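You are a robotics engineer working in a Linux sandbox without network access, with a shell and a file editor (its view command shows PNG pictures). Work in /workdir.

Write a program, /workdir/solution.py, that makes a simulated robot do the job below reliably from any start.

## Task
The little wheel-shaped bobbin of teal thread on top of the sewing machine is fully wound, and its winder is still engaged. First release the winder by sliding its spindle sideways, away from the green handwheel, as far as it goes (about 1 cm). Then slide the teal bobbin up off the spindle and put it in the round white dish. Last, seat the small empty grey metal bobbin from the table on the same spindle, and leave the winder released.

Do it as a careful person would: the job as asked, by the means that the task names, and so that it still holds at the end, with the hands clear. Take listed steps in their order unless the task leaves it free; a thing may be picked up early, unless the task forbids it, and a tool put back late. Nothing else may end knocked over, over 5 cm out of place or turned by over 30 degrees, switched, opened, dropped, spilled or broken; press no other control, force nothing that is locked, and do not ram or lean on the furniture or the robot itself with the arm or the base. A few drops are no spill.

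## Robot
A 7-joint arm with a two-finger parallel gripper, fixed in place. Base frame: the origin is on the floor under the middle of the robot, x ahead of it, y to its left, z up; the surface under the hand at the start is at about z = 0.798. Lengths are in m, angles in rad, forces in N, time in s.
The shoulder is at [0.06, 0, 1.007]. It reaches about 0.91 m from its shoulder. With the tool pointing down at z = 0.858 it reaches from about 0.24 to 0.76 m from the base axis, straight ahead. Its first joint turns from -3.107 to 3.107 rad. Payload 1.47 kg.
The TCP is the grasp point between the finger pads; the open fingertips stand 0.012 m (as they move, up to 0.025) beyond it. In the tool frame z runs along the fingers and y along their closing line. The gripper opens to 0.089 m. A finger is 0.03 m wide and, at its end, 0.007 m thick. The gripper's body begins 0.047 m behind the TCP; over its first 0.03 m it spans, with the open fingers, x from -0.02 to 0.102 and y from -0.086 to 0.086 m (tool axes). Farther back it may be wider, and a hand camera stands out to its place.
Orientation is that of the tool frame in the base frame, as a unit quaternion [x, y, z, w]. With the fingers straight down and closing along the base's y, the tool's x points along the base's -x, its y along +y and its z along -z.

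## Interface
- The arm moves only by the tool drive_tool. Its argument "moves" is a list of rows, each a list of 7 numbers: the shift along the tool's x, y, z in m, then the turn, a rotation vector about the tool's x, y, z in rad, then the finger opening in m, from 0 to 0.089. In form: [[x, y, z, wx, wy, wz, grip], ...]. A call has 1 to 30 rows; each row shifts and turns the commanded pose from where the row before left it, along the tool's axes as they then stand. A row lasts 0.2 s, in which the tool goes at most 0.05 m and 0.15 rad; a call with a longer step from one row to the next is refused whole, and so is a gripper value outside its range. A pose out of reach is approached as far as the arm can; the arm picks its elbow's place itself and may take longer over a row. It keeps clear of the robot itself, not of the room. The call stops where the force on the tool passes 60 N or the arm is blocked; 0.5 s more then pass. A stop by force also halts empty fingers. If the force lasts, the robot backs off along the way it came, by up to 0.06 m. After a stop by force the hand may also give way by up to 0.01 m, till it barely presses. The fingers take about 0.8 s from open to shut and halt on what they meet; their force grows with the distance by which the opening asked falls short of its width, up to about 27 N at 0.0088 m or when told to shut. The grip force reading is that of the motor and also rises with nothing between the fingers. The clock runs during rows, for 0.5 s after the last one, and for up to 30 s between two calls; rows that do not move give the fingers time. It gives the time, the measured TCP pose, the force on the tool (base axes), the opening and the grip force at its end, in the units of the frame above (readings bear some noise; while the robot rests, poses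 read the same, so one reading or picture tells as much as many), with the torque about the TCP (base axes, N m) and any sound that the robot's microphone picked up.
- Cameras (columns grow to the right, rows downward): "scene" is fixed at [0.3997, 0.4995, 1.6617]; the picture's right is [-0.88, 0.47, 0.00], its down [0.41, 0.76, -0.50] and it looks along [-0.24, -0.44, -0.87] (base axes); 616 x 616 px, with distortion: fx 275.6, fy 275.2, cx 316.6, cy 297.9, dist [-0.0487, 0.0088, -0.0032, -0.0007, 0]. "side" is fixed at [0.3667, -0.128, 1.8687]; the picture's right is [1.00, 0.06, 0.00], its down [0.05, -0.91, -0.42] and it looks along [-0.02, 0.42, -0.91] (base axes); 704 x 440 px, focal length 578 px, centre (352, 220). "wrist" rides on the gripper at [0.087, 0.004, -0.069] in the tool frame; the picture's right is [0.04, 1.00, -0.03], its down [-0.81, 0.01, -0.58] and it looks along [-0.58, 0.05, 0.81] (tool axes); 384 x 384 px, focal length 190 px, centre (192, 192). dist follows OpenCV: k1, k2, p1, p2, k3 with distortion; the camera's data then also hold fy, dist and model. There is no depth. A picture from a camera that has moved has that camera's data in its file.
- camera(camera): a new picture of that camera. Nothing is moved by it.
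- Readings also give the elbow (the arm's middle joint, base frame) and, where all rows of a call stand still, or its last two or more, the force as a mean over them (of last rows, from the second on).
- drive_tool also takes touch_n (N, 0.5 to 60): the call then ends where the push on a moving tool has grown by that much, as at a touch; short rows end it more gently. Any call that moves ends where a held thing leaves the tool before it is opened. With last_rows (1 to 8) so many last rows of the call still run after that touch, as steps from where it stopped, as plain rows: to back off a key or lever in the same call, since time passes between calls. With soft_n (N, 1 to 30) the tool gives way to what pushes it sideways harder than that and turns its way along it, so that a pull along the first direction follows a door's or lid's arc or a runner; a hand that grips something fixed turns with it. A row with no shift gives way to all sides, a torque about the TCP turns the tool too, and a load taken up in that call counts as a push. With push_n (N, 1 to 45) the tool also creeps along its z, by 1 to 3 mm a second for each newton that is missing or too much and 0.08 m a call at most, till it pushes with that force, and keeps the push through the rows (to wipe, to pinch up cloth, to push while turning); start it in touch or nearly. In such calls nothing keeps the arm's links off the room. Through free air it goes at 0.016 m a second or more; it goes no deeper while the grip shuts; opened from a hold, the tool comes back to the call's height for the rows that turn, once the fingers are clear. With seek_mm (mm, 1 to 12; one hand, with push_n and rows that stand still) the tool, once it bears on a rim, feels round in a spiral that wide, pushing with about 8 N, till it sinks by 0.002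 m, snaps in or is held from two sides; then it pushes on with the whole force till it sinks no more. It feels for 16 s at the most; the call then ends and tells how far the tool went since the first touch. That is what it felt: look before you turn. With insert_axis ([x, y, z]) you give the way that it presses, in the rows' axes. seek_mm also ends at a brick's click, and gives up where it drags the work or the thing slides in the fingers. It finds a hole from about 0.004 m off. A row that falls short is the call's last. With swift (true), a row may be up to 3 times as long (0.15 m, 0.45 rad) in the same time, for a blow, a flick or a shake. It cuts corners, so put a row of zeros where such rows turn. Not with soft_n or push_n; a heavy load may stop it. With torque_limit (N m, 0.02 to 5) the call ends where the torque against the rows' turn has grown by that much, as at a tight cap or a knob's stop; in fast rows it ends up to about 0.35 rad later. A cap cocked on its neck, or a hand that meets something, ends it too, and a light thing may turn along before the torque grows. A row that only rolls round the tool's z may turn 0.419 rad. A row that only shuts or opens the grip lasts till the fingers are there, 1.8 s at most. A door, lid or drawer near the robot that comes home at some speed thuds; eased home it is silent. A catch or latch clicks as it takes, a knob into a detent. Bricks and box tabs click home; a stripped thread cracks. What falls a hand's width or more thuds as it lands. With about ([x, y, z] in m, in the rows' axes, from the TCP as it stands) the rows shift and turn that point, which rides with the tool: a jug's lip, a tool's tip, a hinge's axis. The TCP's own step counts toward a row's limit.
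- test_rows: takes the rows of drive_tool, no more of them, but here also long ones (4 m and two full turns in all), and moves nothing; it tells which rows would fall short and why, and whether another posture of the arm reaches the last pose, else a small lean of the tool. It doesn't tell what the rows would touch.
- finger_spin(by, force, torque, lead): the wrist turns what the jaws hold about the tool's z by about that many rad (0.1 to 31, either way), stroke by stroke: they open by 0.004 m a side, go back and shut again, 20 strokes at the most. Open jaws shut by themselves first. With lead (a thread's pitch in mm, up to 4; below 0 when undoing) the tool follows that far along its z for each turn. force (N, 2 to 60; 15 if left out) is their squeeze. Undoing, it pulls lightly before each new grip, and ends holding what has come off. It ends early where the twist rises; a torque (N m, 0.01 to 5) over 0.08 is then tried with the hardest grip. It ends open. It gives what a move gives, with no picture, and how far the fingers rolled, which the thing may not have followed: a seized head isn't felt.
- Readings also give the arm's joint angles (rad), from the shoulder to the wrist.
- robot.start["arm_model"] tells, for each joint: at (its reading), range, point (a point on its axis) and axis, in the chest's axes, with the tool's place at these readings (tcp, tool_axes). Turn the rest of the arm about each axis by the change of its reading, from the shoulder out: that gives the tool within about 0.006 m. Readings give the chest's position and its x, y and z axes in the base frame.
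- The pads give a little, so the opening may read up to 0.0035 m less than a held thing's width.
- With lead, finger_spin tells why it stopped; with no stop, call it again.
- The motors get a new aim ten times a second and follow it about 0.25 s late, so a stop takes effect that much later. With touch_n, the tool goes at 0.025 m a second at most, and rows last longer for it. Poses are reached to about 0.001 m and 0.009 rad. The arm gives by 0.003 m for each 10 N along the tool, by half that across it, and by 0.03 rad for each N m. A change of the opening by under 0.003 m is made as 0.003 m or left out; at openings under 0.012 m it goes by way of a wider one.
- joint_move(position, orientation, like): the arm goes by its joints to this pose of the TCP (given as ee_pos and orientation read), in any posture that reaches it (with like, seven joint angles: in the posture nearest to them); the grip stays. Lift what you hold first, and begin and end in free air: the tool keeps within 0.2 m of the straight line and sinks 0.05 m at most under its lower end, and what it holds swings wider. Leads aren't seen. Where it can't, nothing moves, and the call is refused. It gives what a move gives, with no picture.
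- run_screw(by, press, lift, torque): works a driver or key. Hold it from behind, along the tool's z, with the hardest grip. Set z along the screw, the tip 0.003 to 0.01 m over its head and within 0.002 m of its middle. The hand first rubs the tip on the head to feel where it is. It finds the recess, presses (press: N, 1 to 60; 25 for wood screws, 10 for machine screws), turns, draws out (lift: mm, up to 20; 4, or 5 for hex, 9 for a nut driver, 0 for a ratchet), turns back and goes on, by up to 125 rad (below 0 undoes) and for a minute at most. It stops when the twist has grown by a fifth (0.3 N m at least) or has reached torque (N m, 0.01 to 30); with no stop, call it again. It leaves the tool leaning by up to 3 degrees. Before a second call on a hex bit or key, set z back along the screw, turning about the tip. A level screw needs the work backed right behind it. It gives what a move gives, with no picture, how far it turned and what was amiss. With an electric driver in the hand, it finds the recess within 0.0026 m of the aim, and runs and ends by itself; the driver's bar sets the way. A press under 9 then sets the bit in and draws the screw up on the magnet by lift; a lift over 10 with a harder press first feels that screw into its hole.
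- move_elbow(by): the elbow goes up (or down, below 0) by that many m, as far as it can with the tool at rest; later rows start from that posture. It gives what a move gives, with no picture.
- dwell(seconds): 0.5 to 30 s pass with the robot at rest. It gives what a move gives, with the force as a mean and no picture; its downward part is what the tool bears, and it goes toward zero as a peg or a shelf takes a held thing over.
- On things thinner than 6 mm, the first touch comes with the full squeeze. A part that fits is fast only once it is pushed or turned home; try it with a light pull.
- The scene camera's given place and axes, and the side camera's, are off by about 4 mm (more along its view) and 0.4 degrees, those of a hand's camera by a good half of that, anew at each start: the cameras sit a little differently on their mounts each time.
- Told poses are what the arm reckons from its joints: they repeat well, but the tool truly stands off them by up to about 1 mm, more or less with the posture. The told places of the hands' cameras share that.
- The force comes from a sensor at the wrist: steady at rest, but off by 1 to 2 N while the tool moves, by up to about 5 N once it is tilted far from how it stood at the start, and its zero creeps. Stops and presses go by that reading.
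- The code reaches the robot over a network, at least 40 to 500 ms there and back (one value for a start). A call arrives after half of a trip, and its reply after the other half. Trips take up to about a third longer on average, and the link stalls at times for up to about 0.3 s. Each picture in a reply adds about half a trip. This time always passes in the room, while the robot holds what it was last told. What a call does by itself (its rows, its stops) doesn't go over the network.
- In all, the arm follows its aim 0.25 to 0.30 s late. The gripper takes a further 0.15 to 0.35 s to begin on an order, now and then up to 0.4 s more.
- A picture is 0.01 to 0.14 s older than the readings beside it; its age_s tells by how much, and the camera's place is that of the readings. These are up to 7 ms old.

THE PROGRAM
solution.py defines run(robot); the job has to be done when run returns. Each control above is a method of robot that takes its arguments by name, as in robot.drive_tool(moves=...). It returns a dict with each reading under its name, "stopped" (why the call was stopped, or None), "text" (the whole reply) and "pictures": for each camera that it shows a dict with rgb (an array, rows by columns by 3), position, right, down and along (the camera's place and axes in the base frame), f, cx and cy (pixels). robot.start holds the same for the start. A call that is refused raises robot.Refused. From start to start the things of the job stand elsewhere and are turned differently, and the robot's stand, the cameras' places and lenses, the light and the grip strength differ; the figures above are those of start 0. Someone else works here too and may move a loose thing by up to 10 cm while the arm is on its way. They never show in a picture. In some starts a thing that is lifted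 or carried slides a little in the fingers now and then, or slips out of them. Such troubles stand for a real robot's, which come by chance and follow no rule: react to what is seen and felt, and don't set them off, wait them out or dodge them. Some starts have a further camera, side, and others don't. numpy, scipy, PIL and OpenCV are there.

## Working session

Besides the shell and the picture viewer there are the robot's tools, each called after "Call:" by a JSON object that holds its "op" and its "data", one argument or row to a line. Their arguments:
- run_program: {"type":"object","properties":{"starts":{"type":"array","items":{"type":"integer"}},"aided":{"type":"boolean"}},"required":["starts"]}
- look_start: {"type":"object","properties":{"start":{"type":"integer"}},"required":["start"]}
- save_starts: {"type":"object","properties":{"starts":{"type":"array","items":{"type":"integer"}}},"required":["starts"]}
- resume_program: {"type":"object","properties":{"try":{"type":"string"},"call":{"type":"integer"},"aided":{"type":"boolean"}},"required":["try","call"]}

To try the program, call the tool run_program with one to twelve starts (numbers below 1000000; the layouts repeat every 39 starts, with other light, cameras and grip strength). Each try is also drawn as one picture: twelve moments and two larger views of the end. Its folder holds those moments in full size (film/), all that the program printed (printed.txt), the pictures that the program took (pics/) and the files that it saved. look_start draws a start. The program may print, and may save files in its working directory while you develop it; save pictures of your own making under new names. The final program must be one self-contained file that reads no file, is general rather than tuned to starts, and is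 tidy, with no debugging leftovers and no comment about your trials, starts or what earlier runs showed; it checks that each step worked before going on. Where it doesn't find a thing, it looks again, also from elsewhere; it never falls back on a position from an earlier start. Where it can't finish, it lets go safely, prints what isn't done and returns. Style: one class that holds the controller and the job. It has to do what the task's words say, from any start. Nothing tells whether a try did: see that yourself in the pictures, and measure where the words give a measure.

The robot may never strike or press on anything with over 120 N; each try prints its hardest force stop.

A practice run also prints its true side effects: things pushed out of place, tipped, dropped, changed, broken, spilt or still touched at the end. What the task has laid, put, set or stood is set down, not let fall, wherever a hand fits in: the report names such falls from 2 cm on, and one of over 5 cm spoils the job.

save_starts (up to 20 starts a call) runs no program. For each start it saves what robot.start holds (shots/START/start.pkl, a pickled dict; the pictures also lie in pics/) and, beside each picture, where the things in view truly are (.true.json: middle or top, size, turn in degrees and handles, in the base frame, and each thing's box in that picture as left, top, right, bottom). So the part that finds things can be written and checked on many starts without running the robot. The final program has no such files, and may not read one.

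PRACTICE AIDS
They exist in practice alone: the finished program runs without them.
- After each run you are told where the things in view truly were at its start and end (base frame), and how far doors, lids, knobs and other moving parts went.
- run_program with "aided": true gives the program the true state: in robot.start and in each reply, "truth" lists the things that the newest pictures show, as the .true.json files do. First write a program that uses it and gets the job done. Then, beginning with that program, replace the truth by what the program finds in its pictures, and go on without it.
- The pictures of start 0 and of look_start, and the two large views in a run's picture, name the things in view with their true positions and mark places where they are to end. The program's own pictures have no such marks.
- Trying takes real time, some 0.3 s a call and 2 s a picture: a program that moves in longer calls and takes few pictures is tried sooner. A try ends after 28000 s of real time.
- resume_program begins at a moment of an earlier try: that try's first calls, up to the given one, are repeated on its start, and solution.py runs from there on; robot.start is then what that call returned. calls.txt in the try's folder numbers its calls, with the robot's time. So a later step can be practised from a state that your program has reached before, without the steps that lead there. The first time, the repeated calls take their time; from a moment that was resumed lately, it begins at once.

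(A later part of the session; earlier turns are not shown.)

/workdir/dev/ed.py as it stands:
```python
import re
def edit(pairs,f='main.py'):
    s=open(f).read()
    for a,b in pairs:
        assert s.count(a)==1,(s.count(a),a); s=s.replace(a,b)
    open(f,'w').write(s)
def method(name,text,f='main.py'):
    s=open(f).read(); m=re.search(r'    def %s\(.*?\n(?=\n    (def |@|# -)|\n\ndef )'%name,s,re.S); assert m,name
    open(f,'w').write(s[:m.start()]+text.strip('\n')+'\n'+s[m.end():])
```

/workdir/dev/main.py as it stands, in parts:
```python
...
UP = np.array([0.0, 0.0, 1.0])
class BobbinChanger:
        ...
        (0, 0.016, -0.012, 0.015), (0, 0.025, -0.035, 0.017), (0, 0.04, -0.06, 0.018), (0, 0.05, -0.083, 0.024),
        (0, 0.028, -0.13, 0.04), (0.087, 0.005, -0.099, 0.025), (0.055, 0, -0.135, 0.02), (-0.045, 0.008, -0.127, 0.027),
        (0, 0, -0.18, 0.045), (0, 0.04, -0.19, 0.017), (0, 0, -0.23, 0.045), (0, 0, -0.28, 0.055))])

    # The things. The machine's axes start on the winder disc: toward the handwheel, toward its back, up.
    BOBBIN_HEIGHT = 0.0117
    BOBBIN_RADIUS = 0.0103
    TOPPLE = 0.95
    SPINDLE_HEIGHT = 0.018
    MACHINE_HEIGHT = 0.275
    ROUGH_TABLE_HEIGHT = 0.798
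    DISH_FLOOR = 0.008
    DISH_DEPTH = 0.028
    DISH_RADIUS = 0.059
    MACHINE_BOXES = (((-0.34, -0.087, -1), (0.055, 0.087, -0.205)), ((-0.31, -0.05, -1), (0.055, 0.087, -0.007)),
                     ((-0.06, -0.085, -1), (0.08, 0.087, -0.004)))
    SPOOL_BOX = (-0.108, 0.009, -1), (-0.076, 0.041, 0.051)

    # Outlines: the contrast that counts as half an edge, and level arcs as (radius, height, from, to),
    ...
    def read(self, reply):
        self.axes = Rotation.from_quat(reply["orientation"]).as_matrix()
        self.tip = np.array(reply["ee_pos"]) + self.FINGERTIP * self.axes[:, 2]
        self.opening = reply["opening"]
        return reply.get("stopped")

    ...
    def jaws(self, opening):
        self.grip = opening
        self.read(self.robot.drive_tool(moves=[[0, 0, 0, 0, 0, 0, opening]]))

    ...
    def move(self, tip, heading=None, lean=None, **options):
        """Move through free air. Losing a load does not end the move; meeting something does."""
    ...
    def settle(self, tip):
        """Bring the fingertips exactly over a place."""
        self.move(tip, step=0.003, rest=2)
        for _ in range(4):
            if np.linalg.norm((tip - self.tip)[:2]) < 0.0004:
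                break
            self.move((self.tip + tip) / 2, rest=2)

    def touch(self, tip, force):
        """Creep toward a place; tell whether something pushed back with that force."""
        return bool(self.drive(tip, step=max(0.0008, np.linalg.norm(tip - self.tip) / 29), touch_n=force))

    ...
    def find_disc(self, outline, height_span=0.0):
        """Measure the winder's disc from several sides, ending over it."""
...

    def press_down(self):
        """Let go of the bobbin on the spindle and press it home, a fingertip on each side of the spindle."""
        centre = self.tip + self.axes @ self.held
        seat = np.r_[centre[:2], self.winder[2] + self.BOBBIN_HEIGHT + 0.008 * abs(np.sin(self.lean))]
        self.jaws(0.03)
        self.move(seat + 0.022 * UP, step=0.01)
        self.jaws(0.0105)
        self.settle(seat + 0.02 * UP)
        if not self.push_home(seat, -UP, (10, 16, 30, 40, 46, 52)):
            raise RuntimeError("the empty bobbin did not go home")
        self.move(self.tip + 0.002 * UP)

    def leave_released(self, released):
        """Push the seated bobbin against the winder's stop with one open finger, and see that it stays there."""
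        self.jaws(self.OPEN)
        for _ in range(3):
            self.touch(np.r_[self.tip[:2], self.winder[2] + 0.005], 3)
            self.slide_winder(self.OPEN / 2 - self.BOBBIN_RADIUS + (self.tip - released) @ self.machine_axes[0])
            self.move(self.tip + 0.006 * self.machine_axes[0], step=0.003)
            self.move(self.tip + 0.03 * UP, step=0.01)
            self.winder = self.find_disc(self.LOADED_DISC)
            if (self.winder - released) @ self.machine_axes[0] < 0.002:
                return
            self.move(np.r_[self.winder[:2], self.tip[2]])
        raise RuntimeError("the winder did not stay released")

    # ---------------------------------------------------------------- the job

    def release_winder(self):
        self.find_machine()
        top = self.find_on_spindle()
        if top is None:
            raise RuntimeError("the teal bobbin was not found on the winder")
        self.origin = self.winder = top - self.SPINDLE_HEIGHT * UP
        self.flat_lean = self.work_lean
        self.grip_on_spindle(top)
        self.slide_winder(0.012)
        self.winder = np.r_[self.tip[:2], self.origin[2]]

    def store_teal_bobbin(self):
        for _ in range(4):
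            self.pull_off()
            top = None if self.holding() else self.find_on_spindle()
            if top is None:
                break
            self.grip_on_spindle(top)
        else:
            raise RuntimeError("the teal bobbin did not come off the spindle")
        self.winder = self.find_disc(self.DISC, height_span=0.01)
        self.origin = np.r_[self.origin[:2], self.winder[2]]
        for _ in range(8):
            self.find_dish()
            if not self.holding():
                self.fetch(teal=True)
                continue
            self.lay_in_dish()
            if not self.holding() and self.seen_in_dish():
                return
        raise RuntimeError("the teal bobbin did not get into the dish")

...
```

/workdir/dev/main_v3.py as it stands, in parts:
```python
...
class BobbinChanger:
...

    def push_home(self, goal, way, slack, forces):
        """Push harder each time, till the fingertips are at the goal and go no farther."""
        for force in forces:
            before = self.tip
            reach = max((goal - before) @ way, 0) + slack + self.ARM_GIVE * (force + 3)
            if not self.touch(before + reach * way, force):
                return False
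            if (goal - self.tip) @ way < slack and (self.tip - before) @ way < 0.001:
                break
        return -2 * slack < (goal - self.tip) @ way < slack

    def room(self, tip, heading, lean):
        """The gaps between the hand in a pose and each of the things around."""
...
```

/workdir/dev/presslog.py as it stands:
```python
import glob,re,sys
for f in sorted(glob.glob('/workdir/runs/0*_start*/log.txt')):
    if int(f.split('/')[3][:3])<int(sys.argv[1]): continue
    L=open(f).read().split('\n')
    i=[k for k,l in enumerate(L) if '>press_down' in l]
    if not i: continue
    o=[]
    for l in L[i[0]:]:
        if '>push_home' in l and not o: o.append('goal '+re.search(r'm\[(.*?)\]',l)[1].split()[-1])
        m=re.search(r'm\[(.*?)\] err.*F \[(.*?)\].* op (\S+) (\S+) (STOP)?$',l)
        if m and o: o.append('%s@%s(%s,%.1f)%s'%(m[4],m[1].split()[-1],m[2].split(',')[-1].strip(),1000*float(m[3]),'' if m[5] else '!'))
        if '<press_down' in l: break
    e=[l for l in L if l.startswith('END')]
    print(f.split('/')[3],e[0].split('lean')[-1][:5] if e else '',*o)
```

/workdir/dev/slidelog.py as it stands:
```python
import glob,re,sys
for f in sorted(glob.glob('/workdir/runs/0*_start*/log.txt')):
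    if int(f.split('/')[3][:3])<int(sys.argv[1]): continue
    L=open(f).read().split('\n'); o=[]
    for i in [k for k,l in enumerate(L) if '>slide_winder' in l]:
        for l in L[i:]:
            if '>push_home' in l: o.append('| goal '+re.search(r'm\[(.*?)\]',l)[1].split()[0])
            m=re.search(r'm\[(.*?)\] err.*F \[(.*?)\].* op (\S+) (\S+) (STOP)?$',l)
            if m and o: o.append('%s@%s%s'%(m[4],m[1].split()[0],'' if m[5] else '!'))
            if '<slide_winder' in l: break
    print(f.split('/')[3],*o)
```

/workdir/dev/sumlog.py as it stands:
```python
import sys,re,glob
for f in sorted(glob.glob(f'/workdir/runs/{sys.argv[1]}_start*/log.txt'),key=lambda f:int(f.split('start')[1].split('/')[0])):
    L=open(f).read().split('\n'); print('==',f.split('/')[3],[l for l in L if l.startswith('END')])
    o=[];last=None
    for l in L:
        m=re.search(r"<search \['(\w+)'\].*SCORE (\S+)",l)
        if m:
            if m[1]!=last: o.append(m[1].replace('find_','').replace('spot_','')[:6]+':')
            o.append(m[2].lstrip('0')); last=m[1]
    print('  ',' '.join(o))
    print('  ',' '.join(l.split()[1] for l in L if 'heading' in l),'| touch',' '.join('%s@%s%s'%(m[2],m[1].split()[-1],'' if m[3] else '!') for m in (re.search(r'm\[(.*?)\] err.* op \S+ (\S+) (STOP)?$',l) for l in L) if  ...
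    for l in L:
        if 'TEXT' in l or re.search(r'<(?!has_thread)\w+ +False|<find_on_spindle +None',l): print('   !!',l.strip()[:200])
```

Call:
{"op": "run_program", "data": {
  "starts": [55,61,63,64,65,78,79,80],
  "aided": true
}}

```text
start 55: the program ran to its end; ended at 201 s after 116 calls; force stops 0; side effects: none; picture: runs/027_start55/film.png
truly, at the start (base frame, m): bobbin winder middle [0.405, 0.416, 1.072], slid to 0.012 (shut 0.0, open 0.012); bobbin middle [0.405, 0.416, 1.084], turned -40.0 degrees; sorting dish top [0.187, 0.357, 0.804], turned 56.0 degrees; empty bobbin middle [0.247, 0.275, 0.803], turned -83.0 degrees; bobbin winder spindle top [0.405, 0.416, 1.072], turned -40.0 degrees; stitch length dial middle [0.353, 0.369, 1.005], turned to -30.0 degrees (shut -90.0, open 90.0); handwheel middle [0.457, 0.377, 1.012], turned to -0.0 degrees (shut 0.0, open 360.0); spool of thread middle [0.35, 0.494, 1.098], turned -40.0 degrees; sewing machine power key middle [0.379, 0.352, 0.919], slid to -0.0 (shut 0.0, open 0.003); reverse key middle [0.354, 0.372, 0.919], slid to -0.0 (shut 0.0, open 0.003); sew key middle [0.331, 0.391, 0.919], slid to -0.0 (shut 0.0, open 0.003); sewing machine middle [0.295, 0.507, 0.96], turned -40.0 degrees
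truly, at the end (base frame, m): bobbin winder middle [0.396, 0.424, 1.072], slid to 0.0 (shut 0.0, open 0.012); bobbin middle [0.187, 0.354, 0.81], turned -23.0 degrees; sorting dish top [0.187, 0.357, 0.804], turned 56.0 degrees; empty bobbin middle [0.396, 0.424, 1.077], turned -142.0 degrees; bobbin winder spindle top [0.396, 0.424, 1.072], turned -40.0 degrees; stitch length dial middle [0.353, 0.369, 1.005], turned to -30.0 degrees (shut -90.0, open 90.0); spool of thread middle [0.35, 0.494, 1.098], turned -40.0 degrees; handwheel middle [0.457, 0.377, 1.012], turned to 0.0 degrees (shut 0.0, open 360.0); reverse key middle [0.354, 0.372, 0.919], slid to -0.0 (shut 0.0, open 0.003); sewing machine power key middle [0.379, 0.352, 0.919], slid to -0.0 (shut 0.0, open 0.003); sew key middle [0.331, 0.391, 0.919], slid to -0.0 (shut 0.0, open 0.003); sewing machine middle [0.295, 0.507, 0.96], turned -40.0 degrees; presser foot lever middle [0.267, 0.55, 0.943], turned to -0.0 degrees (shut 0.0, open 50.0)
truly, parts that move: bobbin winder slides from 0 (shut) to 12 (open) mm: 12 at the start, -0 to 12 on the way, 0 at the end; stitch length dial turns from -90 (shut) to 90 (open) degrees: -30 at the start, -30 to -30 on the way, -30 at the end; handwheel turns from 0 (shut) to 360 (open) degrees: -0 at the start, -0 to -0 on the way, 0 at the end; sewing machine power key slides from 0 (shut) to 3 (open) mm: -0 at the start, -0 to -0 on the way, -0 at the end; reverse key slides from 0 (shut) to 3 (open) mm: -0 at the start, -0 to -0 on the way, -0 at the end; sew key slides from 0 (shut) to 3 (open) mm: -0 at the start, -0 to -0 on the way, -0 at the end; presser foot lever turns from 0 (shut) to 50 (open) degrees: -0 at the start, -0 to -0 on the way, -0 at the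 end; presser foot slides from 0 (shut) to 13 (open) mm: -0 at the start, -0 to -0 on the way, -0 at the end

start 61: the program ran to its end; ended at 191 s after 106 calls; force stops 0; side effects: none; picture: runs/027_start61/film.png
truly, at the start (base frame, m): bobbin winder middle [0.067, 0.657, 1.07], slid to 0.012 (shut 0.0, open 0.012); bobbin middle [0.067, 0.657, 1.082], turned 5.0 degrees; sorting dish top [0.002, 0.434, 0.803], turned -120.0 degrees; empty bobbin middle [0.228, 0.477, 0.801], turned 100.0 degrees; bobbin winder spindle top [0.067, 0.657, 1.07], turned 5.0 degrees; stitch length dial middle [0.063, 0.586, 1.003], turned to -30.0 degrees (shut -90.0, open 90.0); spool of thread middle [-0.027, 0.674, 1.096], turned 5.0 degrees; handwheel middle [0.132, 0.665, 1.01], turned to -0.0 degrees (shut 0.0, open 360.0); sewing machine power key middle [0.093, 0.592, 0.917], slid to -0.0 (shut 0.0, open 0.003); reverse key middle [0.062, 0.59, 0.917], slid to -0.0 (shut 0.0, open 0.003); sew key middle [0.032, 0.587, 0.917], slid to -0.0 (shut 0.0, open 0.003)
truly, at the end (base frame, m): bobbin winder middle [0.055, 0.656, 1.07], slid to -0.0 (shut 0.0, open 0.012); bobbin middle [0.001, 0.434, 0.808], turned 6.0 degrees; sorting dish top [0.003, 0.434, 0.803], turned -120.0 degrees; empty bobbin middle [0.055, 0.656, 1.076], turned 122.0 degrees; bobbin winder spindle top [0.055, 0.656, 1.07], turned 5.0 degrees; stitch length dial middle [0.063, 0.586, 1.003], turned to -30.0 degrees (shut -90.0, open 90.0); spool of thread middle [-0.027, 0.674, 1.096], turned 5.0 degrees; handwheel middle [0.131, 0.665, 1.01], turned to 0.0 degrees (shut 0.0, open 360.0); sewing machine power key middle [0.093, 0.592, 0.917], slid to -0.0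 (shut 0.0, open 0.003); sew key middle [0.032, 0.587, 0.917], slid to -0.0 (shut 0.0, open 0.003); sewing machine middle [-0.075, 0.645, 0.958], turned 5.0 degrees
truly, parts that move: bobbin winder slides from 0 (shut) to 12 (open) mm: 12 at the start, -0 to 12 on the way, -0 at the end; stitch length dial turns from -90 (shut) to 90 (open) degrees: -30 at the start, -30 to -30 on the way, -30 at the end; handwheel turns from 0 (shut) to 360 (open) degrees: -0 at the start, -0 to -0 on the way, 0 at the end; sewing machine power key slides from 0 (shut) to 3 (open) mm: -0 at the start, -0 to -0 on the way, -0 at the end; reverse key slides from 0 (shut) to 3 (open) mm: -0 at the start, -0 to -0 on the way, -0 at the end; sew key slides from 0 (shut) to 3 (open) mm: -0 at the start, -0 to -0 on the way, -0 at the end; bobbin cover slides from 0 (shut) to 38 (open) mm: 0 at the start, 0 to 0 on the way, 0 at the end; top right chest drawer slides from 0 (shut) to 433 (open) mm: 0 at the start, 0 to 0 on the way, 0 at the end

start 63: the program ran to its end; ended at 308 s after 148 calls; force stops 0; side effects: none; picture: runs/027_start63/film.png
truly, at the start (base frame, m): bobbin winder middle [0.513, 0.319, 1.065], slid to 0.012 (shut 0.0, open 0.012); bobbin middle [0.513, 0.319, 1.078], turned -46.0 degrees; sorting dish top [0.298, 0.208, 0.798], turned -160.0 degrees; empty bobbin middle [0.506, 0.094, 0.797], turned -99.0 degrees; bobbin winder spindle top [0.513, 0.319, 1.065], turned -46.0 degrees; spool of thread middle [0.466, 0.402, 1.092], turned -46.0 degrees; stitch length dial middle [0.456, 0.277, 0.999], turned to -30.0 degrees (shut -90.0, open 90.0); sew key middle [0.437, 0.302, 0.913], slid to -0.0 (shut 0.0, open 0.003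); sewing machine middle [0.414, 0.42, 0.954], turned -46.0 degrees; reverse key middle [0.458, 0.28, 0.913], slid to -0.0 (shut 0.0, open 0.003); handwheel middle [0.561, 0.274, 1.006], turned to -0.0 degrees (shut 0.0, open 360.0); sewing machine power key middle [0.48, 0.257, 0.913], slid to -0.0 (shut 0.0, open 0.003); bobbin cover middle [0.296, 0.473, 0.862], slid to 0.0 (shut 0.0, open 0.038)
truly, at the end (base frame, m): bobbin winder middle [0.505, 0.327, 1.065], slid to 0.0 (shut 0.0, open 0.012); bobbin middle [0.299, 0.207, 0.804], turned -47.0 degrees; sorting dish top [0.297, 0.208, 0.798], turned -160.0 degrees; empty bobbin middle [0.504, 0.328, 1.071], turned -62.0 degrees; bobbin winder spindle top [0.505, 0.327, 1.065], turned -46.0 degrees; stitch length dial middle [0.456, 0.277, 0.999], turned to -30.0 degrees (shut -90.0, open 90.0); spool of thread middle [0.466, 0.402, 1.092], turned -46.0 degrees; handwheel middle [0.561, 0.274, 1.006], turned to -0.0 degrees (shut 0.0, open 360.0); sewing machine power key middle [0.48, 0.257, 0.913], slid to -0.0 (shut 0.0, open 0.003); sew key middle [0.437, 0.302, 0.913], slid to -0.0 (shut 0.0, open 0.003); sewing machine middle [0.414, 0.42, 0.954], turned -46.0 degrees
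truly, parts that move: bobbin winder slides from 0 (shut) to 12 (open) mm: 12 at the start, -0 to 12 on the way, 0 at the end; stitch length dial turns from -90 (shut) to 90 (open) degrees: -30 at the start, -30 to -30 on the way, -30 at the end; sew key slides from 0 (shut) to 3 (open) mm: -0 at the start, -0 to -0 on the way, -0 at the end; reverse key slides from 0 (shut) to 3 (open) mm: -0 at the start, -0 to -0 on the way, -0 at the end; handwheel turns from 0 (shut) to 360 (open) degrees: -0 at the start, -0 to -0 on the way, -0 at the end; sewing machine power key slides from 0 (shut) to 3 (open) mm: -0 at the start, -0 to -0 on the way, -0 at the end; bobbin cover slides from 0 (shut) to 38 (open) mm: 0 at the start, 0 to 0 on the way, 0 at the end; presser foot slides from 0 (shut) to 13 (open) mm: -0 at the start, -0 to -0 on the way, -0 at the end

start 64: the program ran to its end; ended at 205 s after 105 calls; force stops 0; side effects: none; picture: runs/027_start64/film.png
truly, at the start (base frame, m): bobbin winder middle [0.594, -0.208, 1.074], slid to 0.012 (shut 0.0, open 0.012); bobbin middle [0.594, -0.208, 1.088], turned -96.0 degrees; sorting dish top [0.374, -0.133, 0.806], turned -10.0 degrees; empty bobbin middle [0.37, -0.257, 0.806], turned -162.0 degrees; bobbin winder spindle top [0.594, -0.208, 1.074], turned -96.0 degrees; stitch length dial middle [0.526, -0.191, 1.008], turned to -30.0 degrees (shut -90.0, open 90.0); spool of thread middle [0.628, -0.119, 1.101], turned -96.0 degrees; handwheel middle [0.59, -0.273, 1.015], turned to -0.0 degrees (shut 0.0, open 360.0); sewing machine power key middle [0.526, -0.222, 0.922], slid to -0.0 (shut 0.0, open 0.003); reverse key middle [0.529, -0.19, 0.922], slid to -0.0 (shut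 0.0, open 0.003); sew key middle [0.532, -0.161, 0.922], slid to -0.0 (shut 0.0, open 0.003); take-up lever middle [0.58, 0.043, 1.056], slid to 0.0001 (shut 0.0, open 0.05)
truly, at the end (base frame, m): bobbin winder middle [0.595, -0.196, 1.074], slid to 0.0 (shut 0.0, open 0.012); bobbin middle [0.375, -0.133, 0.812], turned -111.0 degrees; sorting dish top [0.374, -0.133, 0.807], turned -10.0 degrees; empty bobbin middle [0.595, -0.196, 1.08], turned -83.0 degrees; bobbin winder spindle top [0.595, -0.196, 1.074], turned -96.0 degrees; stitch length dial middle [0.526, -0.191, 1.008], turned to -30.0 degrees (shut -90.0, open 90.0); spool of thread middle [0.628, -0.119, 1.101], turned -96.0 degrees; handwheel middle [0.59, -0.273, 1.015], turned to -0.0 degrees (shut 0.0, open 360.0); take-up lever middle [0.58, 0.043, 1.056], slid to 0.0001 (shut 0.0, open 0.05); sewing machine power key middle [0.526, -0.222, 0.922], slid to -0.0 (shut 0.0, open 0.003); sew key middle [0.532, -0.161, 0.922], slid to -0.0 (shut 0.0, open 0.003); sewing machine middle [0.609, -0.067, 0.963], turned -96.0 degrees
truly, parts that move: bobbin winder slides from 0 (shut) to 12 (open) mm: 12 at the start, -0 to 12 on the way, 0 at the end; stitch length dial turns from -90 (shut) to 90 (open) degrees: -30 at the start, -30 to -30 on the way, -30 at the end; handwheel turns from 0 (shut) to 360 (open) degrees: -0 at the start, -0 to -0 on the way, -0 at the end; sewing machine power key slides from 0 (shut) to 3 (open) mm: -0 at the start, -0 to -0 on the way, -0 at the end; reverse key slides from 0 (shut) to 3 (open) mm: -0 at the start, -0 to -0 on the way, -0 at the end; sew key slides from 0 (shut) to 3 (open) mm: -0 at the start, -0 to -0 on the way, -0 at the end; take-up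 lever slides from 0 (shut) to 50 (open) mm: 0.1 at the start, 0.1 to 0.1 on the way, 0.1 at the end; presser foot slides from 0 (shut) to 13 (open) mm: -0 at the start, -0 to -0 on the way, -0 at the end

start 65: the program ran to its end; ended at 366 s after 191 calls; force stops 0; side effects: none; picture: runs/027_start65/film.png
truly, at the start (base frame, m): bobbin winder middle [0.559, 0.264, 1.071], slid to 0.012 (shut 0.0, open 0.012); bobbin middle [0.559, 0.264, 1.083], turned -52.0 degrees; sorting dish top [0.34, 0.16, 0.803], turned 49.0 degrees; empty bobbin middle [0.484, 0.091, 0.802], turned 81.0 degrees; bobbin winder spindle top [0.559, 0.264, 1.071], turned -52.0 degrees; stitch length dial middle [0.498, 0.228, 1.004], turned to -30.0 degrees (shut -90.0, open 90.0); handwheel middle [0.602, 0.215, 1.011], turned to -0.0 degrees (shut 0.0, open 360.0); spool of thread middle [0.521, 0.352, 1.097], turned -52.0 degrees; sewing machine power key middle [0.52, 0.206, 0.918], slid to -0.0 (shut 0.0, open 0.003); reverse key middle [0.5, 0.231, 0.918], slid to -0.0 (shut 0.0, open 0.003); sew key middle [0.481, 0.255, 0.918], slid to -0.0 (shut 0.0, open 0.003)
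truly, at the end (base frame, m): bobbin winder middle [0.544, 0.283, 1.071], slid to 0.0 (shut 0.0, open 0.012); bobbin middle [0.339, 0.16, 0.808], turned -15.0 degrees; sorting dish top [0.34, 0.16, 0.803], turned 49.0 degrees; empty bobbin middle [0.544, 0.283, 1.078], turned 143.0 degrees; bobbin winder spindle top [0.544, 0.283, 1.071], turned -52.0 degrees; stitch length dial middle [0.49, 0.238, 1.004], turned to -30.0 degrees (shut -90.0, open 90.0); spool of thread middle [0.514, 0.361, 1.097], turned -52.0 degrees; handwheel middle [0.594, 0.225, 1.011], turned to -0.0 degrees (shut 0.0, open 360.0); take-up lever middle [0.366, 0.444, 1.052], slid to 0.0001 (shut 0.0, open 0.05); sewing machine power key middle [0.512, 0.216, 0.918], slid to -0.0 (shut 0.0, open 0.003); sew key middle [0.474, 0.265, 0.918], slid to -0.0 (shut 0.0, open 0.003); sewing machine middle [0.463, 0.385, 0.959], turned -52.0 degrees
truly, parts that move: bobbin winder slides from 0 (shut) to 12 (open) mm: 12 at the start, -0 to 12 on the way, 0 at the end; stitch length dial turns from -90 (shut) to 90 (open) degrees: -30 at the start, -30 to -30 on the way, -30 at the end; handwheel turns from 0 (shut) to 360 (open) degrees: -0 at the start, -0 to -0 on the way, -0 at the end; sewing machine power key slides from 0 (shut) to 3 (open) mm: -0 at the start, -0 to -0 on the way, -0 at the end; reverse key slides from 0 (shut) to 3 (open) mm: -0 at the start, -0 to -0 on the way, -0 at the end; sew key slides from 0 (shut) to 3 (open) mm: -0 at the start, -0 to -0 on the way, -0 at the end; take-up lever slides from 0 (shut) to 50 (open) mm: 0.1 at the start, 0.1 to 0.1 on the way, 0.1 at the end; bobbin cover slides from 0 (shut) to 38 (open) mm: 0 at the start, 0 to 0 on the way, 0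 at the end
Stopped: the winder did not come to its stop. Not done: seat the empty bobbin on the released winder.

start 78: the program ran to its end; ended at 199 s after 107 calls; force stops 0; side effects: none; picture: runs/027_start78/film.png
truly, at the start (base frame, m): bobbin winder middle [0.512, 0.299, 1.073], slid to 0.012 (shut 0.0, open 0.012); bobbin middle [0.512, 0.299, 1.086], turned -49.0 degrees; sorting dish top [0.365, 0.126, 0.806], turned -144.0 degrees; empty bobbin middle [0.458, 0.077, 0.804], turned 87.0 degrees; bobbin winder spindle top [0.512, 0.299, 1.073], turned -49.0 degrees; stitch length dial middle [0.453, 0.261, 1.006], turned to -30.0 degrees (shut -90.0, open 90.0); spool of thread middle [0.471, 0.385, 1.099], turned -49.0 degrees; handwheel middle [0.557, 0.252, 1.013], turned to -0.0 degrees (shut 0.0, open 360.0); sewing machine power key middle [0.476, 0.24, 0.92], slid to -0.0 (shut 0.0, open 0.003); reverse key middle [0.455, 0.264, 0.92], slid to -0.0 (shut 0.0, open 0.003); sew key middle [0.435, 0.287, 0.92], slid to -0.0 (shut 0.0, open 0.003); sewing machine middle [0.42, 0.407, 0.961], turned -49.0 degrees; presser foot lever middle [0.399, 0.455, 0.944], turned to -0.0 degrees (shut 0.0, open 50.0); sorting dish middle [0.365, 0.126, 0.818], turned -144.0 degrees
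truly, at the end (base frame, m): bobbin winder middle [0.505, 0.308, 1.073], slid to 0.0 (shut 0.0, open 0.012); bobbin middle [0.364, 0.125, 0.811], turned -67.0 degrees; sorting dish top [0.365, 0.126, 0.806], turned -144.0 degrees; empty bobbin middle [0.505, 0.308, 1.079], turned 118.0 degrees; bobbin winder spindle top [0.505, 0.308, 1.073], turned -49.0 degrees; stitch length dial middle [0.453, 0.261, 1.006], turned to -30.0 degrees (shut -90.0, open 90.0); spool of thread middle [0.471, 0.385, 1.099], turned -49.0 degrees; handwheel middle [0.557, 0.252, 1.013], turned to 0.0 degrees (shut 0.0, open 360.0); reverse key middle [0.455, 0.264, 0.92], slid to -0.0 (shut 0.0, open 0.003); sewing machine power key middle [0.476, 0.24, 0.92], slid to -0.0 (shut 0.0, open 0.003); sew key middle [0.435, 0.287, 0.92], slid to -0.0 (shut 0.0, open 0.003); sewing machine middle [0.42, 0.407, 0.961], turned -49.0 degrees; presser foot lever middle [0.399, 0.455, 0.944], turned to -0.0 degrees (shut 0.0, open 50.0)
truly, parts that move: bobbin winder slides from 0 (shut) to 12 (open) mm: 12 at the start, -0 to 12 on the way, 0 at the end; stitch length dial turns from -90 (shut) to 90 (open) degrees: -30 at the start, -30 to -30 on the way, -30 at the end; handwheel turns from 0 (shut) to 360 (open) degrees: -0 at the start, -0 to -0 on the way, 0 at the end; sewing machine power key slides from 0 (shut) to 3 (open) mm: -0 at the start, -0 to -0 on the way, -0 at the end; reverse key slides from 0 (shut) to 3 (open) mm: -0 at the start, -0 to -0 on the way, -0 at the end; sew key slides from 0 (shut) to 3 (open) mm: -0 at the start, -0 to -0 on the way, -0 at the end; presser foot lever turns from 0 (shut) to 50 (open) degrees: -0 at the start, -0 to -0 on the way, -0 at the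 end; presser foot slides from 0 (shut) to 13 (open) mm: -0 at the start, -0 to -0 on the way, -0 at the end

start 79: the program ran to its end; ended at 186 s after 109 calls; force stops 0; side effects: none; picture: runs/027_start79/film.png
truly, at the start (base frame, m): bobbin winder middle [0.481, 0.34, 1.084], slid to 0.012 (shut 0.0, open 0.012); bobbin middle [0.481, 0.34, 1.097], turned -48.0 degrees; sorting dish top [0.244, 0.286, 0.816], turned -91.0 degrees; empty bobbin middle [0.418, 0.115, 0.815], turned -50.0 degrees; bobbin winder spindle top [0.481, 0.34, 1.084], turned -48.0 degrees; spool of thread middle [0.437, 0.425, 1.11], turned -48.0 degrees; stitch length dial middle [0.422, 0.3, 1.017], turned to -30.0 degrees (shut -90.0, open 90.0); sew key middle [0.404, 0.325, 0.931], slid to -0.0 (shut 0.0, open 0.003)
truly, at the end (base frame, m): bobbin winder middle [0.473, 0.349, 1.084], slid to 0.0 (shut 0.0, open 0.012); bobbin middle [0.244, 0.282, 0.822], turned -32.0 degrees; sorting dish top [0.243, 0.286, 0.816], turned -91.0 degrees; empty bobbin middle [0.473, 0.349, 1.089], turned -32.0 degrees; bobbin winder spindle top [0.473, 0.349, 1.084], turned -48.0 degrees; stitch length dial middle [0.422, 0.3, 1.017], turned to -30.0 degrees (shut -90.0, open 90.0); spool of thread middle [0.437, 0.425, 1.11], turned -48.0 degrees; handwheel middle [0.527, 0.294, 1.024], turned to -0.0 degrees (shut 0.0, open 360.0); reverse key middle [0.424, 0.303, 0.931], slid to -0.0 (shut 0.0, open 0.003); sewing machine power key middle [0.446, 0.28, 0.931], slid to -0.0 (shut 0.0, open 0.003); sew key middle [0.404, 0.325, 0.931], slid to -0.0 (shut 0.0, open 0.003); sewing machine middle [0.385, 0.445, 0.972], turned -48.0 degrees
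truly, parts that move: bobbin winder slides from 0 (shut) to 12 (open) mm: 12 at the start, -0 to 12 on the way, 0 at the end; stitch length dial turns from -90 (shut) to 90 (open) degrees: -30 at the start, -30 to -30 on the way, -30 at the end; sew key slides from 0 (shut) to 3 (open) mm: -0 at the start, -0 to -0 on the way, -0 at the end; handwheel turns from 0 (shut) to 360 (open) degrees: -0 at the start, -0 to -0 on the way, -0 at the end; reverse key slides from 0 (shut) to 3 (open) mm: -0 at the start, -0 to -0 on the way, -0 at the end; sewing machine power key slides from 0 (shut) to 3 (open) mm: -0 at the start, -0 to -0 on the way, -0 at the end; presser foot slides from 0 (shut) to 13 (open) mm: -0 at the start, -0 to -0 on the way, -0 at the end; bobbin cover slides from 0 (shut) to 38 (open) mm: 0 at the start, 0 to 0 on the way, 0 at the end

start 80: the program ran to its end; ended at 231 s after 120 calls; force stops 0; side effects: none; picture: runs/027_start80/film.png
truly, at the start (base frame, m): bobbin winder middle [0.531, 0.37, 1.07], slid to 0.012 (shut 0.0, open 0.012); bobbin middle [0.53, 0.37, 1.083], turned -46.0 degrees; sorting dish top [0.283, 0.3, 0.802], turned 32.0 degrees; empty bobbin middle [0.416, 0.202, 0.801], turned 178.0 degrees; bobbin winder spindle top [0.531, 0.37, 1.07], turned -46.0 degrees
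truly, at the end (base frame, m): bobbin winder middle [0.522, 0.379, 1.07], slid to -0.0 (shut 0.0, open 0.012); bobbin middle [0.282, 0.3, 0.808], turned -36.0 degrees; sorting dish top [0.283, 0.3, 0.802], turned 32.0 degrees; empty bobbin middle [0.522, 0.379, 1.076], turned -176.0 degrees; bobbin winder spindle top [0.522, 0.379, 1.07], turned -46.0 degrees; stitch length dial middle [0.473, 0.329, 1.003], turned to -30.0 degrees (shut -90.0, open 90.0); spool of thread middle [0.485, 0.454, 1.097], turned -46.0 degrees; handwheel middle [0.578, 0.325, 1.01], turned to 0.0 degrees (shut 0.0, open 360.0); sewing machine power key middle [0.497, 0.309, 0.917], slid to -0.0 (shut 0.0, open 0.003); sew key middle [0.454, 0.354, 0.917], slid to -0.0 (shut 0.0, open 0.003); sewing machine middle [0.433, 0.473, 0.958], turned -46.0 degrees
truly, parts that move: bobbin winder slides from 0 (shut) to 12 (open) mm: 12 at the start, -0 to 12 on the way, -0 at the end; stitch length dial turns from -90 (shut) to 90 (open) degrees: -30 at the start, -30 to -30 on the way, -30 at the end; handwheel turns from 0 (shut) to 360 (open) degrees: -0 at the start, -0 to -0 on the way, 0 at the end; sew key slides from 0 (shut) to 3 (open) mm: -0 at the start, -0 to -0 on the way, -0 at the end; reverse key slides from 0 (shut) to 3 (open) mm: -0 at the start, -0 to -0 on the way, -0 at the end; sewing machine power key slides from 0 (shut) to 3 (open) mm: -0 at the start, -0 to -0 on the way, -0 at the end; bobbin cover slides from 0 (shut) to 38 (open) mm: 0 at the start, 0 to 0 on the way, 0 at the end; presser foot slides from 0 (shut) to 13 (open) mm: -0 at the start, -0 to -0 on the way, -0 at the end
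```

```bash
cd /workdir/dev && python3 presslog.py 27; python3 slidelog.py 27; python3 sumlog.py 027 | grep -A3 -E 'start(63|65)' | cut -c1-700; sed -n '/>thread_on/,$p' ../runs/027_start65/log.txt | grep -vE 'search|>look_at|find_disc \.' | sed -e 's/err \[[^]]*\]//; s/q4 \S*//; s/(.b., [^)]*)//' | cut -c1-110 | head -90
```

```text
027_start55  0.0 goal 11.3 10@23.7(0.9,9.9) 16@23.1(1.2,9.9) 30@20.6(0.8,9.9) 40@11.1(3.1,9.9)
027_start61  0.22 goal 14.3 10@23.4(1.7,10.5) 16@22.5(1.5,10.5) 30@19.3(1.8,10.9) 40@12.7(0.2,20.3)
027_start63  0.0 goal 11.8 10@11.4(0.8,10.1) 16@11.6(0.8,10.1)
027_start64  0.0 goal 11.8 10@15.9(-0.4,10.0) 16@11.5(0.4,10.0) 30@11.5(2.5,10.0)
027_start65  0.0 goal 10.6 10@10.2(0.1,10.1) 16@10.2(0.8,10.1)
027_start78  0.0 goal 11.8 10@11.3(0.9,10.4) 16@11.3(0.7,10.4)
027_start79  0.0 goal 11.6 10@23.3(-0.1,10.0) 16@20.3(-0.4,10.0) 30@11.3(0.9,10.0)
027_start80  0.04 goal 11.9 10@11.3(0.8,10.4) 16@11.2(1.2,10.4)
027_start55 | goal -13.6 6@-13.2 9@-13.4 | goal -20.5 6@-21.1 9@-21.4
027_start61 | goal -12.5 6@-12.5 9@-12.6 | goal -20.2 6@-20.3 9@-20.5
027_start63 | goal -13.2 6@-12.6 9@-12.5 | goal -20.1 6@-21. 9@-21.2
027_start64 | goal -12.4 6@-12. 9@-11.9 | goal -19.4 6@-19.6 9@-20.6
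027_start65 | goal -11.9 6@-11.7 9@-11.7 | goal -19.5 6@-20.1 9@-33.4!
027_start78 | goal -12.5 6@-11.9 9@-12.1 | goal -19.5 6@-20.4 9@-20.6
027_start79 | goal -12.9 6@-12.3 9@-12.4 | goal -19.7 6@-20.3 9@-20.5
027_start80 | goal -13.6 6@-5.1 9@-13.6 18@-13.6 | goal -21.2 6@-20.9 9@-21.6
== 027_start63 ['END t 307.4 cpu 10 lean 0.0']
   machin: 2.04 2.05 on_spi: .55 .55 calibr: 4.42 on_spi: .51 disc: .48 dish: .61 .56 .38 .49 .57 bobbin: .49 .56 close_: .45 .58 pick_u: .04 bobbin: .58 close_: .59 .57 pick_u: .43 .47 dish: .60 bobbin: .43 close_: .56 .57 pick_u: .53 .56 disc: .48 look_a: .64 disc: .46
   0.0/0.00/18 0.0/0.00/37 -1.2/-0.30/4 -1.2/-0.30/19 -0.5/0.00/20 | touch 3@4.7! 6@3.8 9@3.9 8@27.6! 6@-214.9! 6@-251.2! 2.5@-267.1 6@-222.9! 6@-249.7! 2.5@-275. 6@-223.5! 6@-249.1! 2.5@-270.4 2.5@-269.8 6@-222.6! 6@-249.2! 2.5@-274.9 3@12.2 4@12.2 10@0.6 10@11.4 16@11.6 3@5.1! 6@5.4 9@5.5 | [' None', ' [-1.5  0.1 -6.8]', ' [ -1.6  -0.3 -10.5]', ' [ -1.6   0.2 -10.6]']  ('b', 'm[ -70.5 -231.  -261. ]', 0) ('e', 'm[-12.7  -0.1   6. ]', 0) 0.0
   !! <pick_up  False held None
--
== 027_start65 ['END t 366.1 cpu 13 lean 0.0']
   machin: 1.73 2.04 on_spi: .55 .54 calibr: 3.85 on_spi: .48 disc: .43 dish: .59 bobbin: .43 close_: .51 .52 pick_u: .04 bobbin: .51 close_: .53 .52 pick_u: .59 bobbin: .14 .14 .54 close_: .50 .54 pick_u: .58 bobbin: .15 .15 .45 close_: .47 .43 pick_u: .53 .55 dish: .59 .59 .45 .54 .57 bobbin: .46 .49 close_: .50 .53 pick_u: .55 .57 disc: .46 look_a: .62
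   0.0/0.00/15 -0.5/0.00/20 -0.4/0.00/20 0.0/0.00/-3 0.0/0.00/18 -0.4/0.00/19 | touch 3@4.6! 6@4.5 9@4.5 8@4.5 6@-223.9! 6@-251.9! 2.5@-276.1 6@-224.5! 6@-251.7! 2.5@-275.9 6@-224.9! 6@-251.7! 2.5@-276. 6@45.3! 6@21.7! 2.5@-1.5 6@-217.! 6@-252.7! 2.5@-263.6 6@-225.2! 6@-252.3! 2.5@-276.1 3@9.2 4@9.5 10@-1.4 10@10.2 16@10.2 3@3.6! 6@3.3 9@3.7! | [' thing left the tool; the commanded pose is now the measured one []', ' None', ' None', ' None', ' [  3.2  -0.4 -10.7]', ' [ -0.2  -0.1 -10.6]', ' [ -0.2  -0.8 -11.4]']  ('b', 'm[ -55.5 -236.9 -263. ]', 0) ('e', 'm[-12.8  -0.   41. ]', 0) 0.0
   !! TEXT stopped in row 2: the held thing left the tool; the commanded pose is now the measured one []
 >thread_on_spindle
  drive t=305 m[  49.9 -218.    73.8]  F [0.6, 0.1, -0.3]  op 0.0202  
  drive t=307 m[-12.6 -28.5  75.3]  F [0.8, -0.2, -0.1]  op 0.0202  
  drive t=308 m[-11.7 -29.6  37.8]  F [0.4, 0.0, -0.3]  op 0.0202  
   drive t=309 m[-22.8 -30.3  33.5]  F [0.4, 0.5, 0.1]  op 0.0202  
   PIC 47  ('e', 'm[-23.5 -31.2  40. ]', 1) 0.0
   drive t=311 m[ 23.4 -24.6  33.2]  F [0.4, 0.9, -0.2]  op 0.0202  
   PIC 48  ('e', 'm[ 22.7 -24.4  40. ]', 1) 0.0
   drive t=312 m[-11.7   0.6  34.2]  F [0.0, 0.4, -0.1]  op 0.0202  
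   PIC 49  ('e', 'm[-12.8  -0.   41. ]', 0) 0.0
  <find_disc  m[-11.8   0.8  -1.1]
   PIC 50  ('e', 'm[-12.8  -0.   41. ]', 0) 0.0
  <look_at_held  [-0.8  0.5 -0.3] held [ -0.2  -0.8 -11.4]
  drive t=315 m[-11.1   0.8  23. ]  F [0.3, 0.4, -0.1]  op 0.0202  
  drive t=319 m[-11.5   0.5   9.2]  F [-0.3, 1.2, -1.4]  op 0.0202 3 STOP
  drive t=321 m[-11.2  -0.1   9.5]  F [0.3, 1.0, -0.9]  op 0.0202 4 STOP
  drive t=322 m[-11.2  -0.1   9.5]  F [0.7, 0.4, -0.8]  op 0.0202  
  drive t=326 m[-11.1  -0.   -1.4]  F [0.9, 0.7, 1.0]  op 0.0202 10 STOP
 <thread_on_spindle  True
 >press_down
  jaws 0.03 0.0299 [0.3, 0.7, 0.2]
  drive t=329 m[-12.3   0.3  31.8]  F [0.3, 1.0, -0.7]  op 0.0299  
  jaws 0.0105 0.0101 [0.1, 0.1, -0.7]
  drive t=332 m[-12.2   0.3  30.3]  F [0.6, 0.4, -0.2]  op 0.0101  
  drive t=333 m[-12.8  -0.5  30.4]  F [0.2, 0.7, -0.5]  op 0.0101  
  drive t=334 m[-11.4  -0.6  31.3]  F [-0.2, 0.1, -0.3]  op 0.0101  
  drive t=336 m[-12.1  -0.6  30.7]  F [-0.1, 0.1, -0.7]  op 0.0101  
  >push_home m[-11.9  -0.3  10.6] [   -0.    -0. -1000.] .
   drive t=342 m[-12.1  -0.5  10.2]  F [0.1, 0.4, 0.1]  op 0.0101 10 STOP
   drive t=346 m[-12.1  -0.7  10.2]  F [-0.3, 0.3, 0.8]  op 0.0101 16 STOP
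  <push_home  True
  drive t=347 m[-11.7   0.3  11.8]  F [0.3, 0.6, 0.1]  op 0.0101  
 <press_down  None
 >leave_released m[-11.8   0.4  -1. ]
  jaws 0.036 0.036 [0.4, 0.4, -0.2]
  drive t=351 m[-12.2  -0.1   3.6]  F [0.0, -0.1, -0.4]  op 0.036 3 
  >slide_winder 0.007376
   >push_home m[-19.5  -0.    3.6] [-614.6  788.8   -0. ] .
    drive t=355 m[-20.1  -0.4   3.3]  F [1.1, -0.9, -0.4]  op 0.0364 6 STOP
    drive t=360 m[-33.4   0.1   3.7]  F [4.1, -4.3, -0.3]  op 0.0371 9 
   <push_home  False
>withdraw
 >put_down
 <put_down  None
 drive t=362 m[-37.5   0.9  72.5]  F [0.3, 0.1, -0.6]  op 0.036  
 drive t=364 m[  -2.4 -198.8   74.5]  F [0.2, 0.4, 0.1]  op 0.036  
 drive t=365 m[  -2.9 -197.2   73.4]  F [0.3, 0.2, 0.0]  op 0.036  
 drive t=366 m[  -2.7 -197.3  172.9]  F [0.2, 0.6, -0.1]  op 0.036  
<withdraw  None
END t 366.1 cpu 13 lean 0.0
```

```bash
cd /workdir/dev && cp main.py main_v6.py && python3 - <<'E'
from ed import *
method('push_home','''
    def push_home(self, goal, way, slack, forces):
        """Push no harder than it takes to reach a goal, or a firm stop near it; tell how far short of it that ends."""
        short = (goal - self.tip) @ way
        for force in forces:
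            before = short
            self.touch(self.tip + (short + slack + self.ARM_GIVE * force) * way, force)
            short = (goal - self.tip) @ way
            if short < 0.001 or short < slack and (before - short < 0.001 or force >= 40):
                break
        return short
''')
method('slide_winder','''
    def slide_winder(self, distance, slack):
        """Slide the spindle away from the handwheel up to its stop; gently, as the whole machine may slide too."""
        away = -self.machine_axes[0]
        if self.push_home(self.tip + distance * away, away, slack, (4, 6, 8, 11, 16, 24, 35, 48)) > slack:
            raise RuntimeError("the winder did not come to its stop")
''')
method('press_down','''
    def press_down(self):
        """Let go of the bobbin and press it home, the lowest part of a fingertip on each side of the spindle."""
        seat = np.r_[(self.tip + self.axes @ self.held)[:2], self.winder[2] + self.BOBBIN_HEIGHT]
        seat += np.clip(0.1 * self.lean, -0.01, 0.01) * self.axes[:, 0]
        for _ in range(4):
            self.jaws(0.03)
            self.move(seat + 0.022 * UP, step=0.01)
            self.jaws(0.0105)
            self.settle(seat + 0.02 * UP)
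            if abs(self.push_home(seat, -UP, 0.004, (10, 18, 30, 40, 46, 52))) < 0.004 and self.opening < 0.016:
                self.move(self.tip + 0.002 * UP)
                return
        raise RuntimeError("the empty bobbin did not go home")
''')
method('leave_released','''
    def leave_released(self, released):
        """Push the seated bobbin against the winder's stop with one open finger, and see that it stays there."""
        toward = self.machine_axes[0]
        self.jaws(self.OPEN)
        place = self.winder + (self.tip - self.winder) @ toward * toward
        for _ in range(3):
            self.move(place + 0.022 * UP)
            self.touch(place + 0.005 * UP, 3)
            self.slide_winder((self.tip - released) @ toward + self.OPEN / 2 - self.BOBBIN_RADIUS, 0.002)
            self.move(self.tip + 0.006 * toward, step=0.003)
            self.move(self.tip + 0.03 * UP, step=0.01)
            place = self.find_disc(self.LOADED_DISC)
            if (place - released) @ toward < 0.002:
                return
        raise RuntimeError("the winder did not stay released")
''')
edit([("""        self.slide_winder(0.012)
        self.winder = np.r_[self.tip[:2], self.origin[2]]
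""","""        self.slide_winder(self.WINDER_TRAVEL, 0.004)
        self.winder = np.r_[self.tip[:2], self.origin[2]]
"""),
("        self.origin = np.r_[self.origin[:2], self.winder[2]]\n","        self.origin = self.winder + self.WINDER_TRAVEL * self.machine_axes[0]\n"),
("    SPINDLE_HEIGHT = 0.018\n","    SPINDLE_HEIGHT = 0.018\n    WINDER_TRAVEL = 0.012\n")])
E
cat main.py wrap.py > ../solution.py; python3 -c "import ast;ast.parse(open('/workdir/solution.py').read())"; sed -n '/>pull_off/,/>find_dish/p' ../runs/027_start65/log.txt | grep -vE '>look_at|find_disc \.' | sed -e 's/err \[[^]]*\]//; s/q4 \S*//; s/(.e., [^)]*)//' | cut -c1-110 | head -50
```

```text
 >pull_off
  drive t=40 m[-11.6   2.    4.5]  F [0.3, -0.8, -0.4]  op 0.0216 8 STOP
  drive t=42 m[-12.5   2.    5.1]  F [-0.2, -0.8, -7.2]  op 0.0212  
  drive t=44 m[-12.    2.   13.4]  F [0.8, -0.3, -0.3]  op 0.0212  
  drive t=46 m[-12.3   2.4  16.9]  F [0.5, -0.2, -0.7]  op 0.0212  
  drive t=47 m[-12.9   2.   21.1]  F [0.7, 0.1, -0.8]  op 0.0212  
  drive t=49 m[-12.2   2.2  24.9]  F [0.4, -0.2, -1.0]  op 0.0212  
  drive t=51 m[-12.3   2.2  29.5]  F [0.5, 0.5, -0.6]  op 0.0212  
  drive t=52 m[-11.7   1.8  33.6]  F [0.4, -0.3, -0.3]  op 0.0212  
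 <pull_off  None
  TEXT stopped in row 2: the held thing left the tool; the commanded pose is now the measured one []
  drive t=54 m[-22.1 -27.7  35.1]  F [0.5, 0.0, -0.3]  op 0.0  STOP
  jaws 0 0.0 [0.6, 0.1, -0.4]
  drive t=56 m[-21.9 -27.6  35.1]  F [0.4, -0.1, -0.2]  op 0.0  
  PIC 4 ('b', 'm[-21.5 -30.2   1. ]', 0)  0.0
  drive t=57 m[ 22.5 -23.5  35.3]  F [0.5, 0.3, -0.3]  op 0.0  
  PIC 5 ('b', 'm[-21.5 -30.2   1. ]', 0)  0.0
  drive t=59 m[-11.6   1.7  35.9]  F [0.4, -0.5, -0.5]  op 0.0  
  PIC 6 ('b', 'm[-21.5 -30.2   1. ]', 0)  0.0
  <search ['find_disc'] m[-11.8   0.4  -1.6] SCORE 0.43
 <find_disc  m[-11.8   0.4  -1.6]
 >find_dish
```

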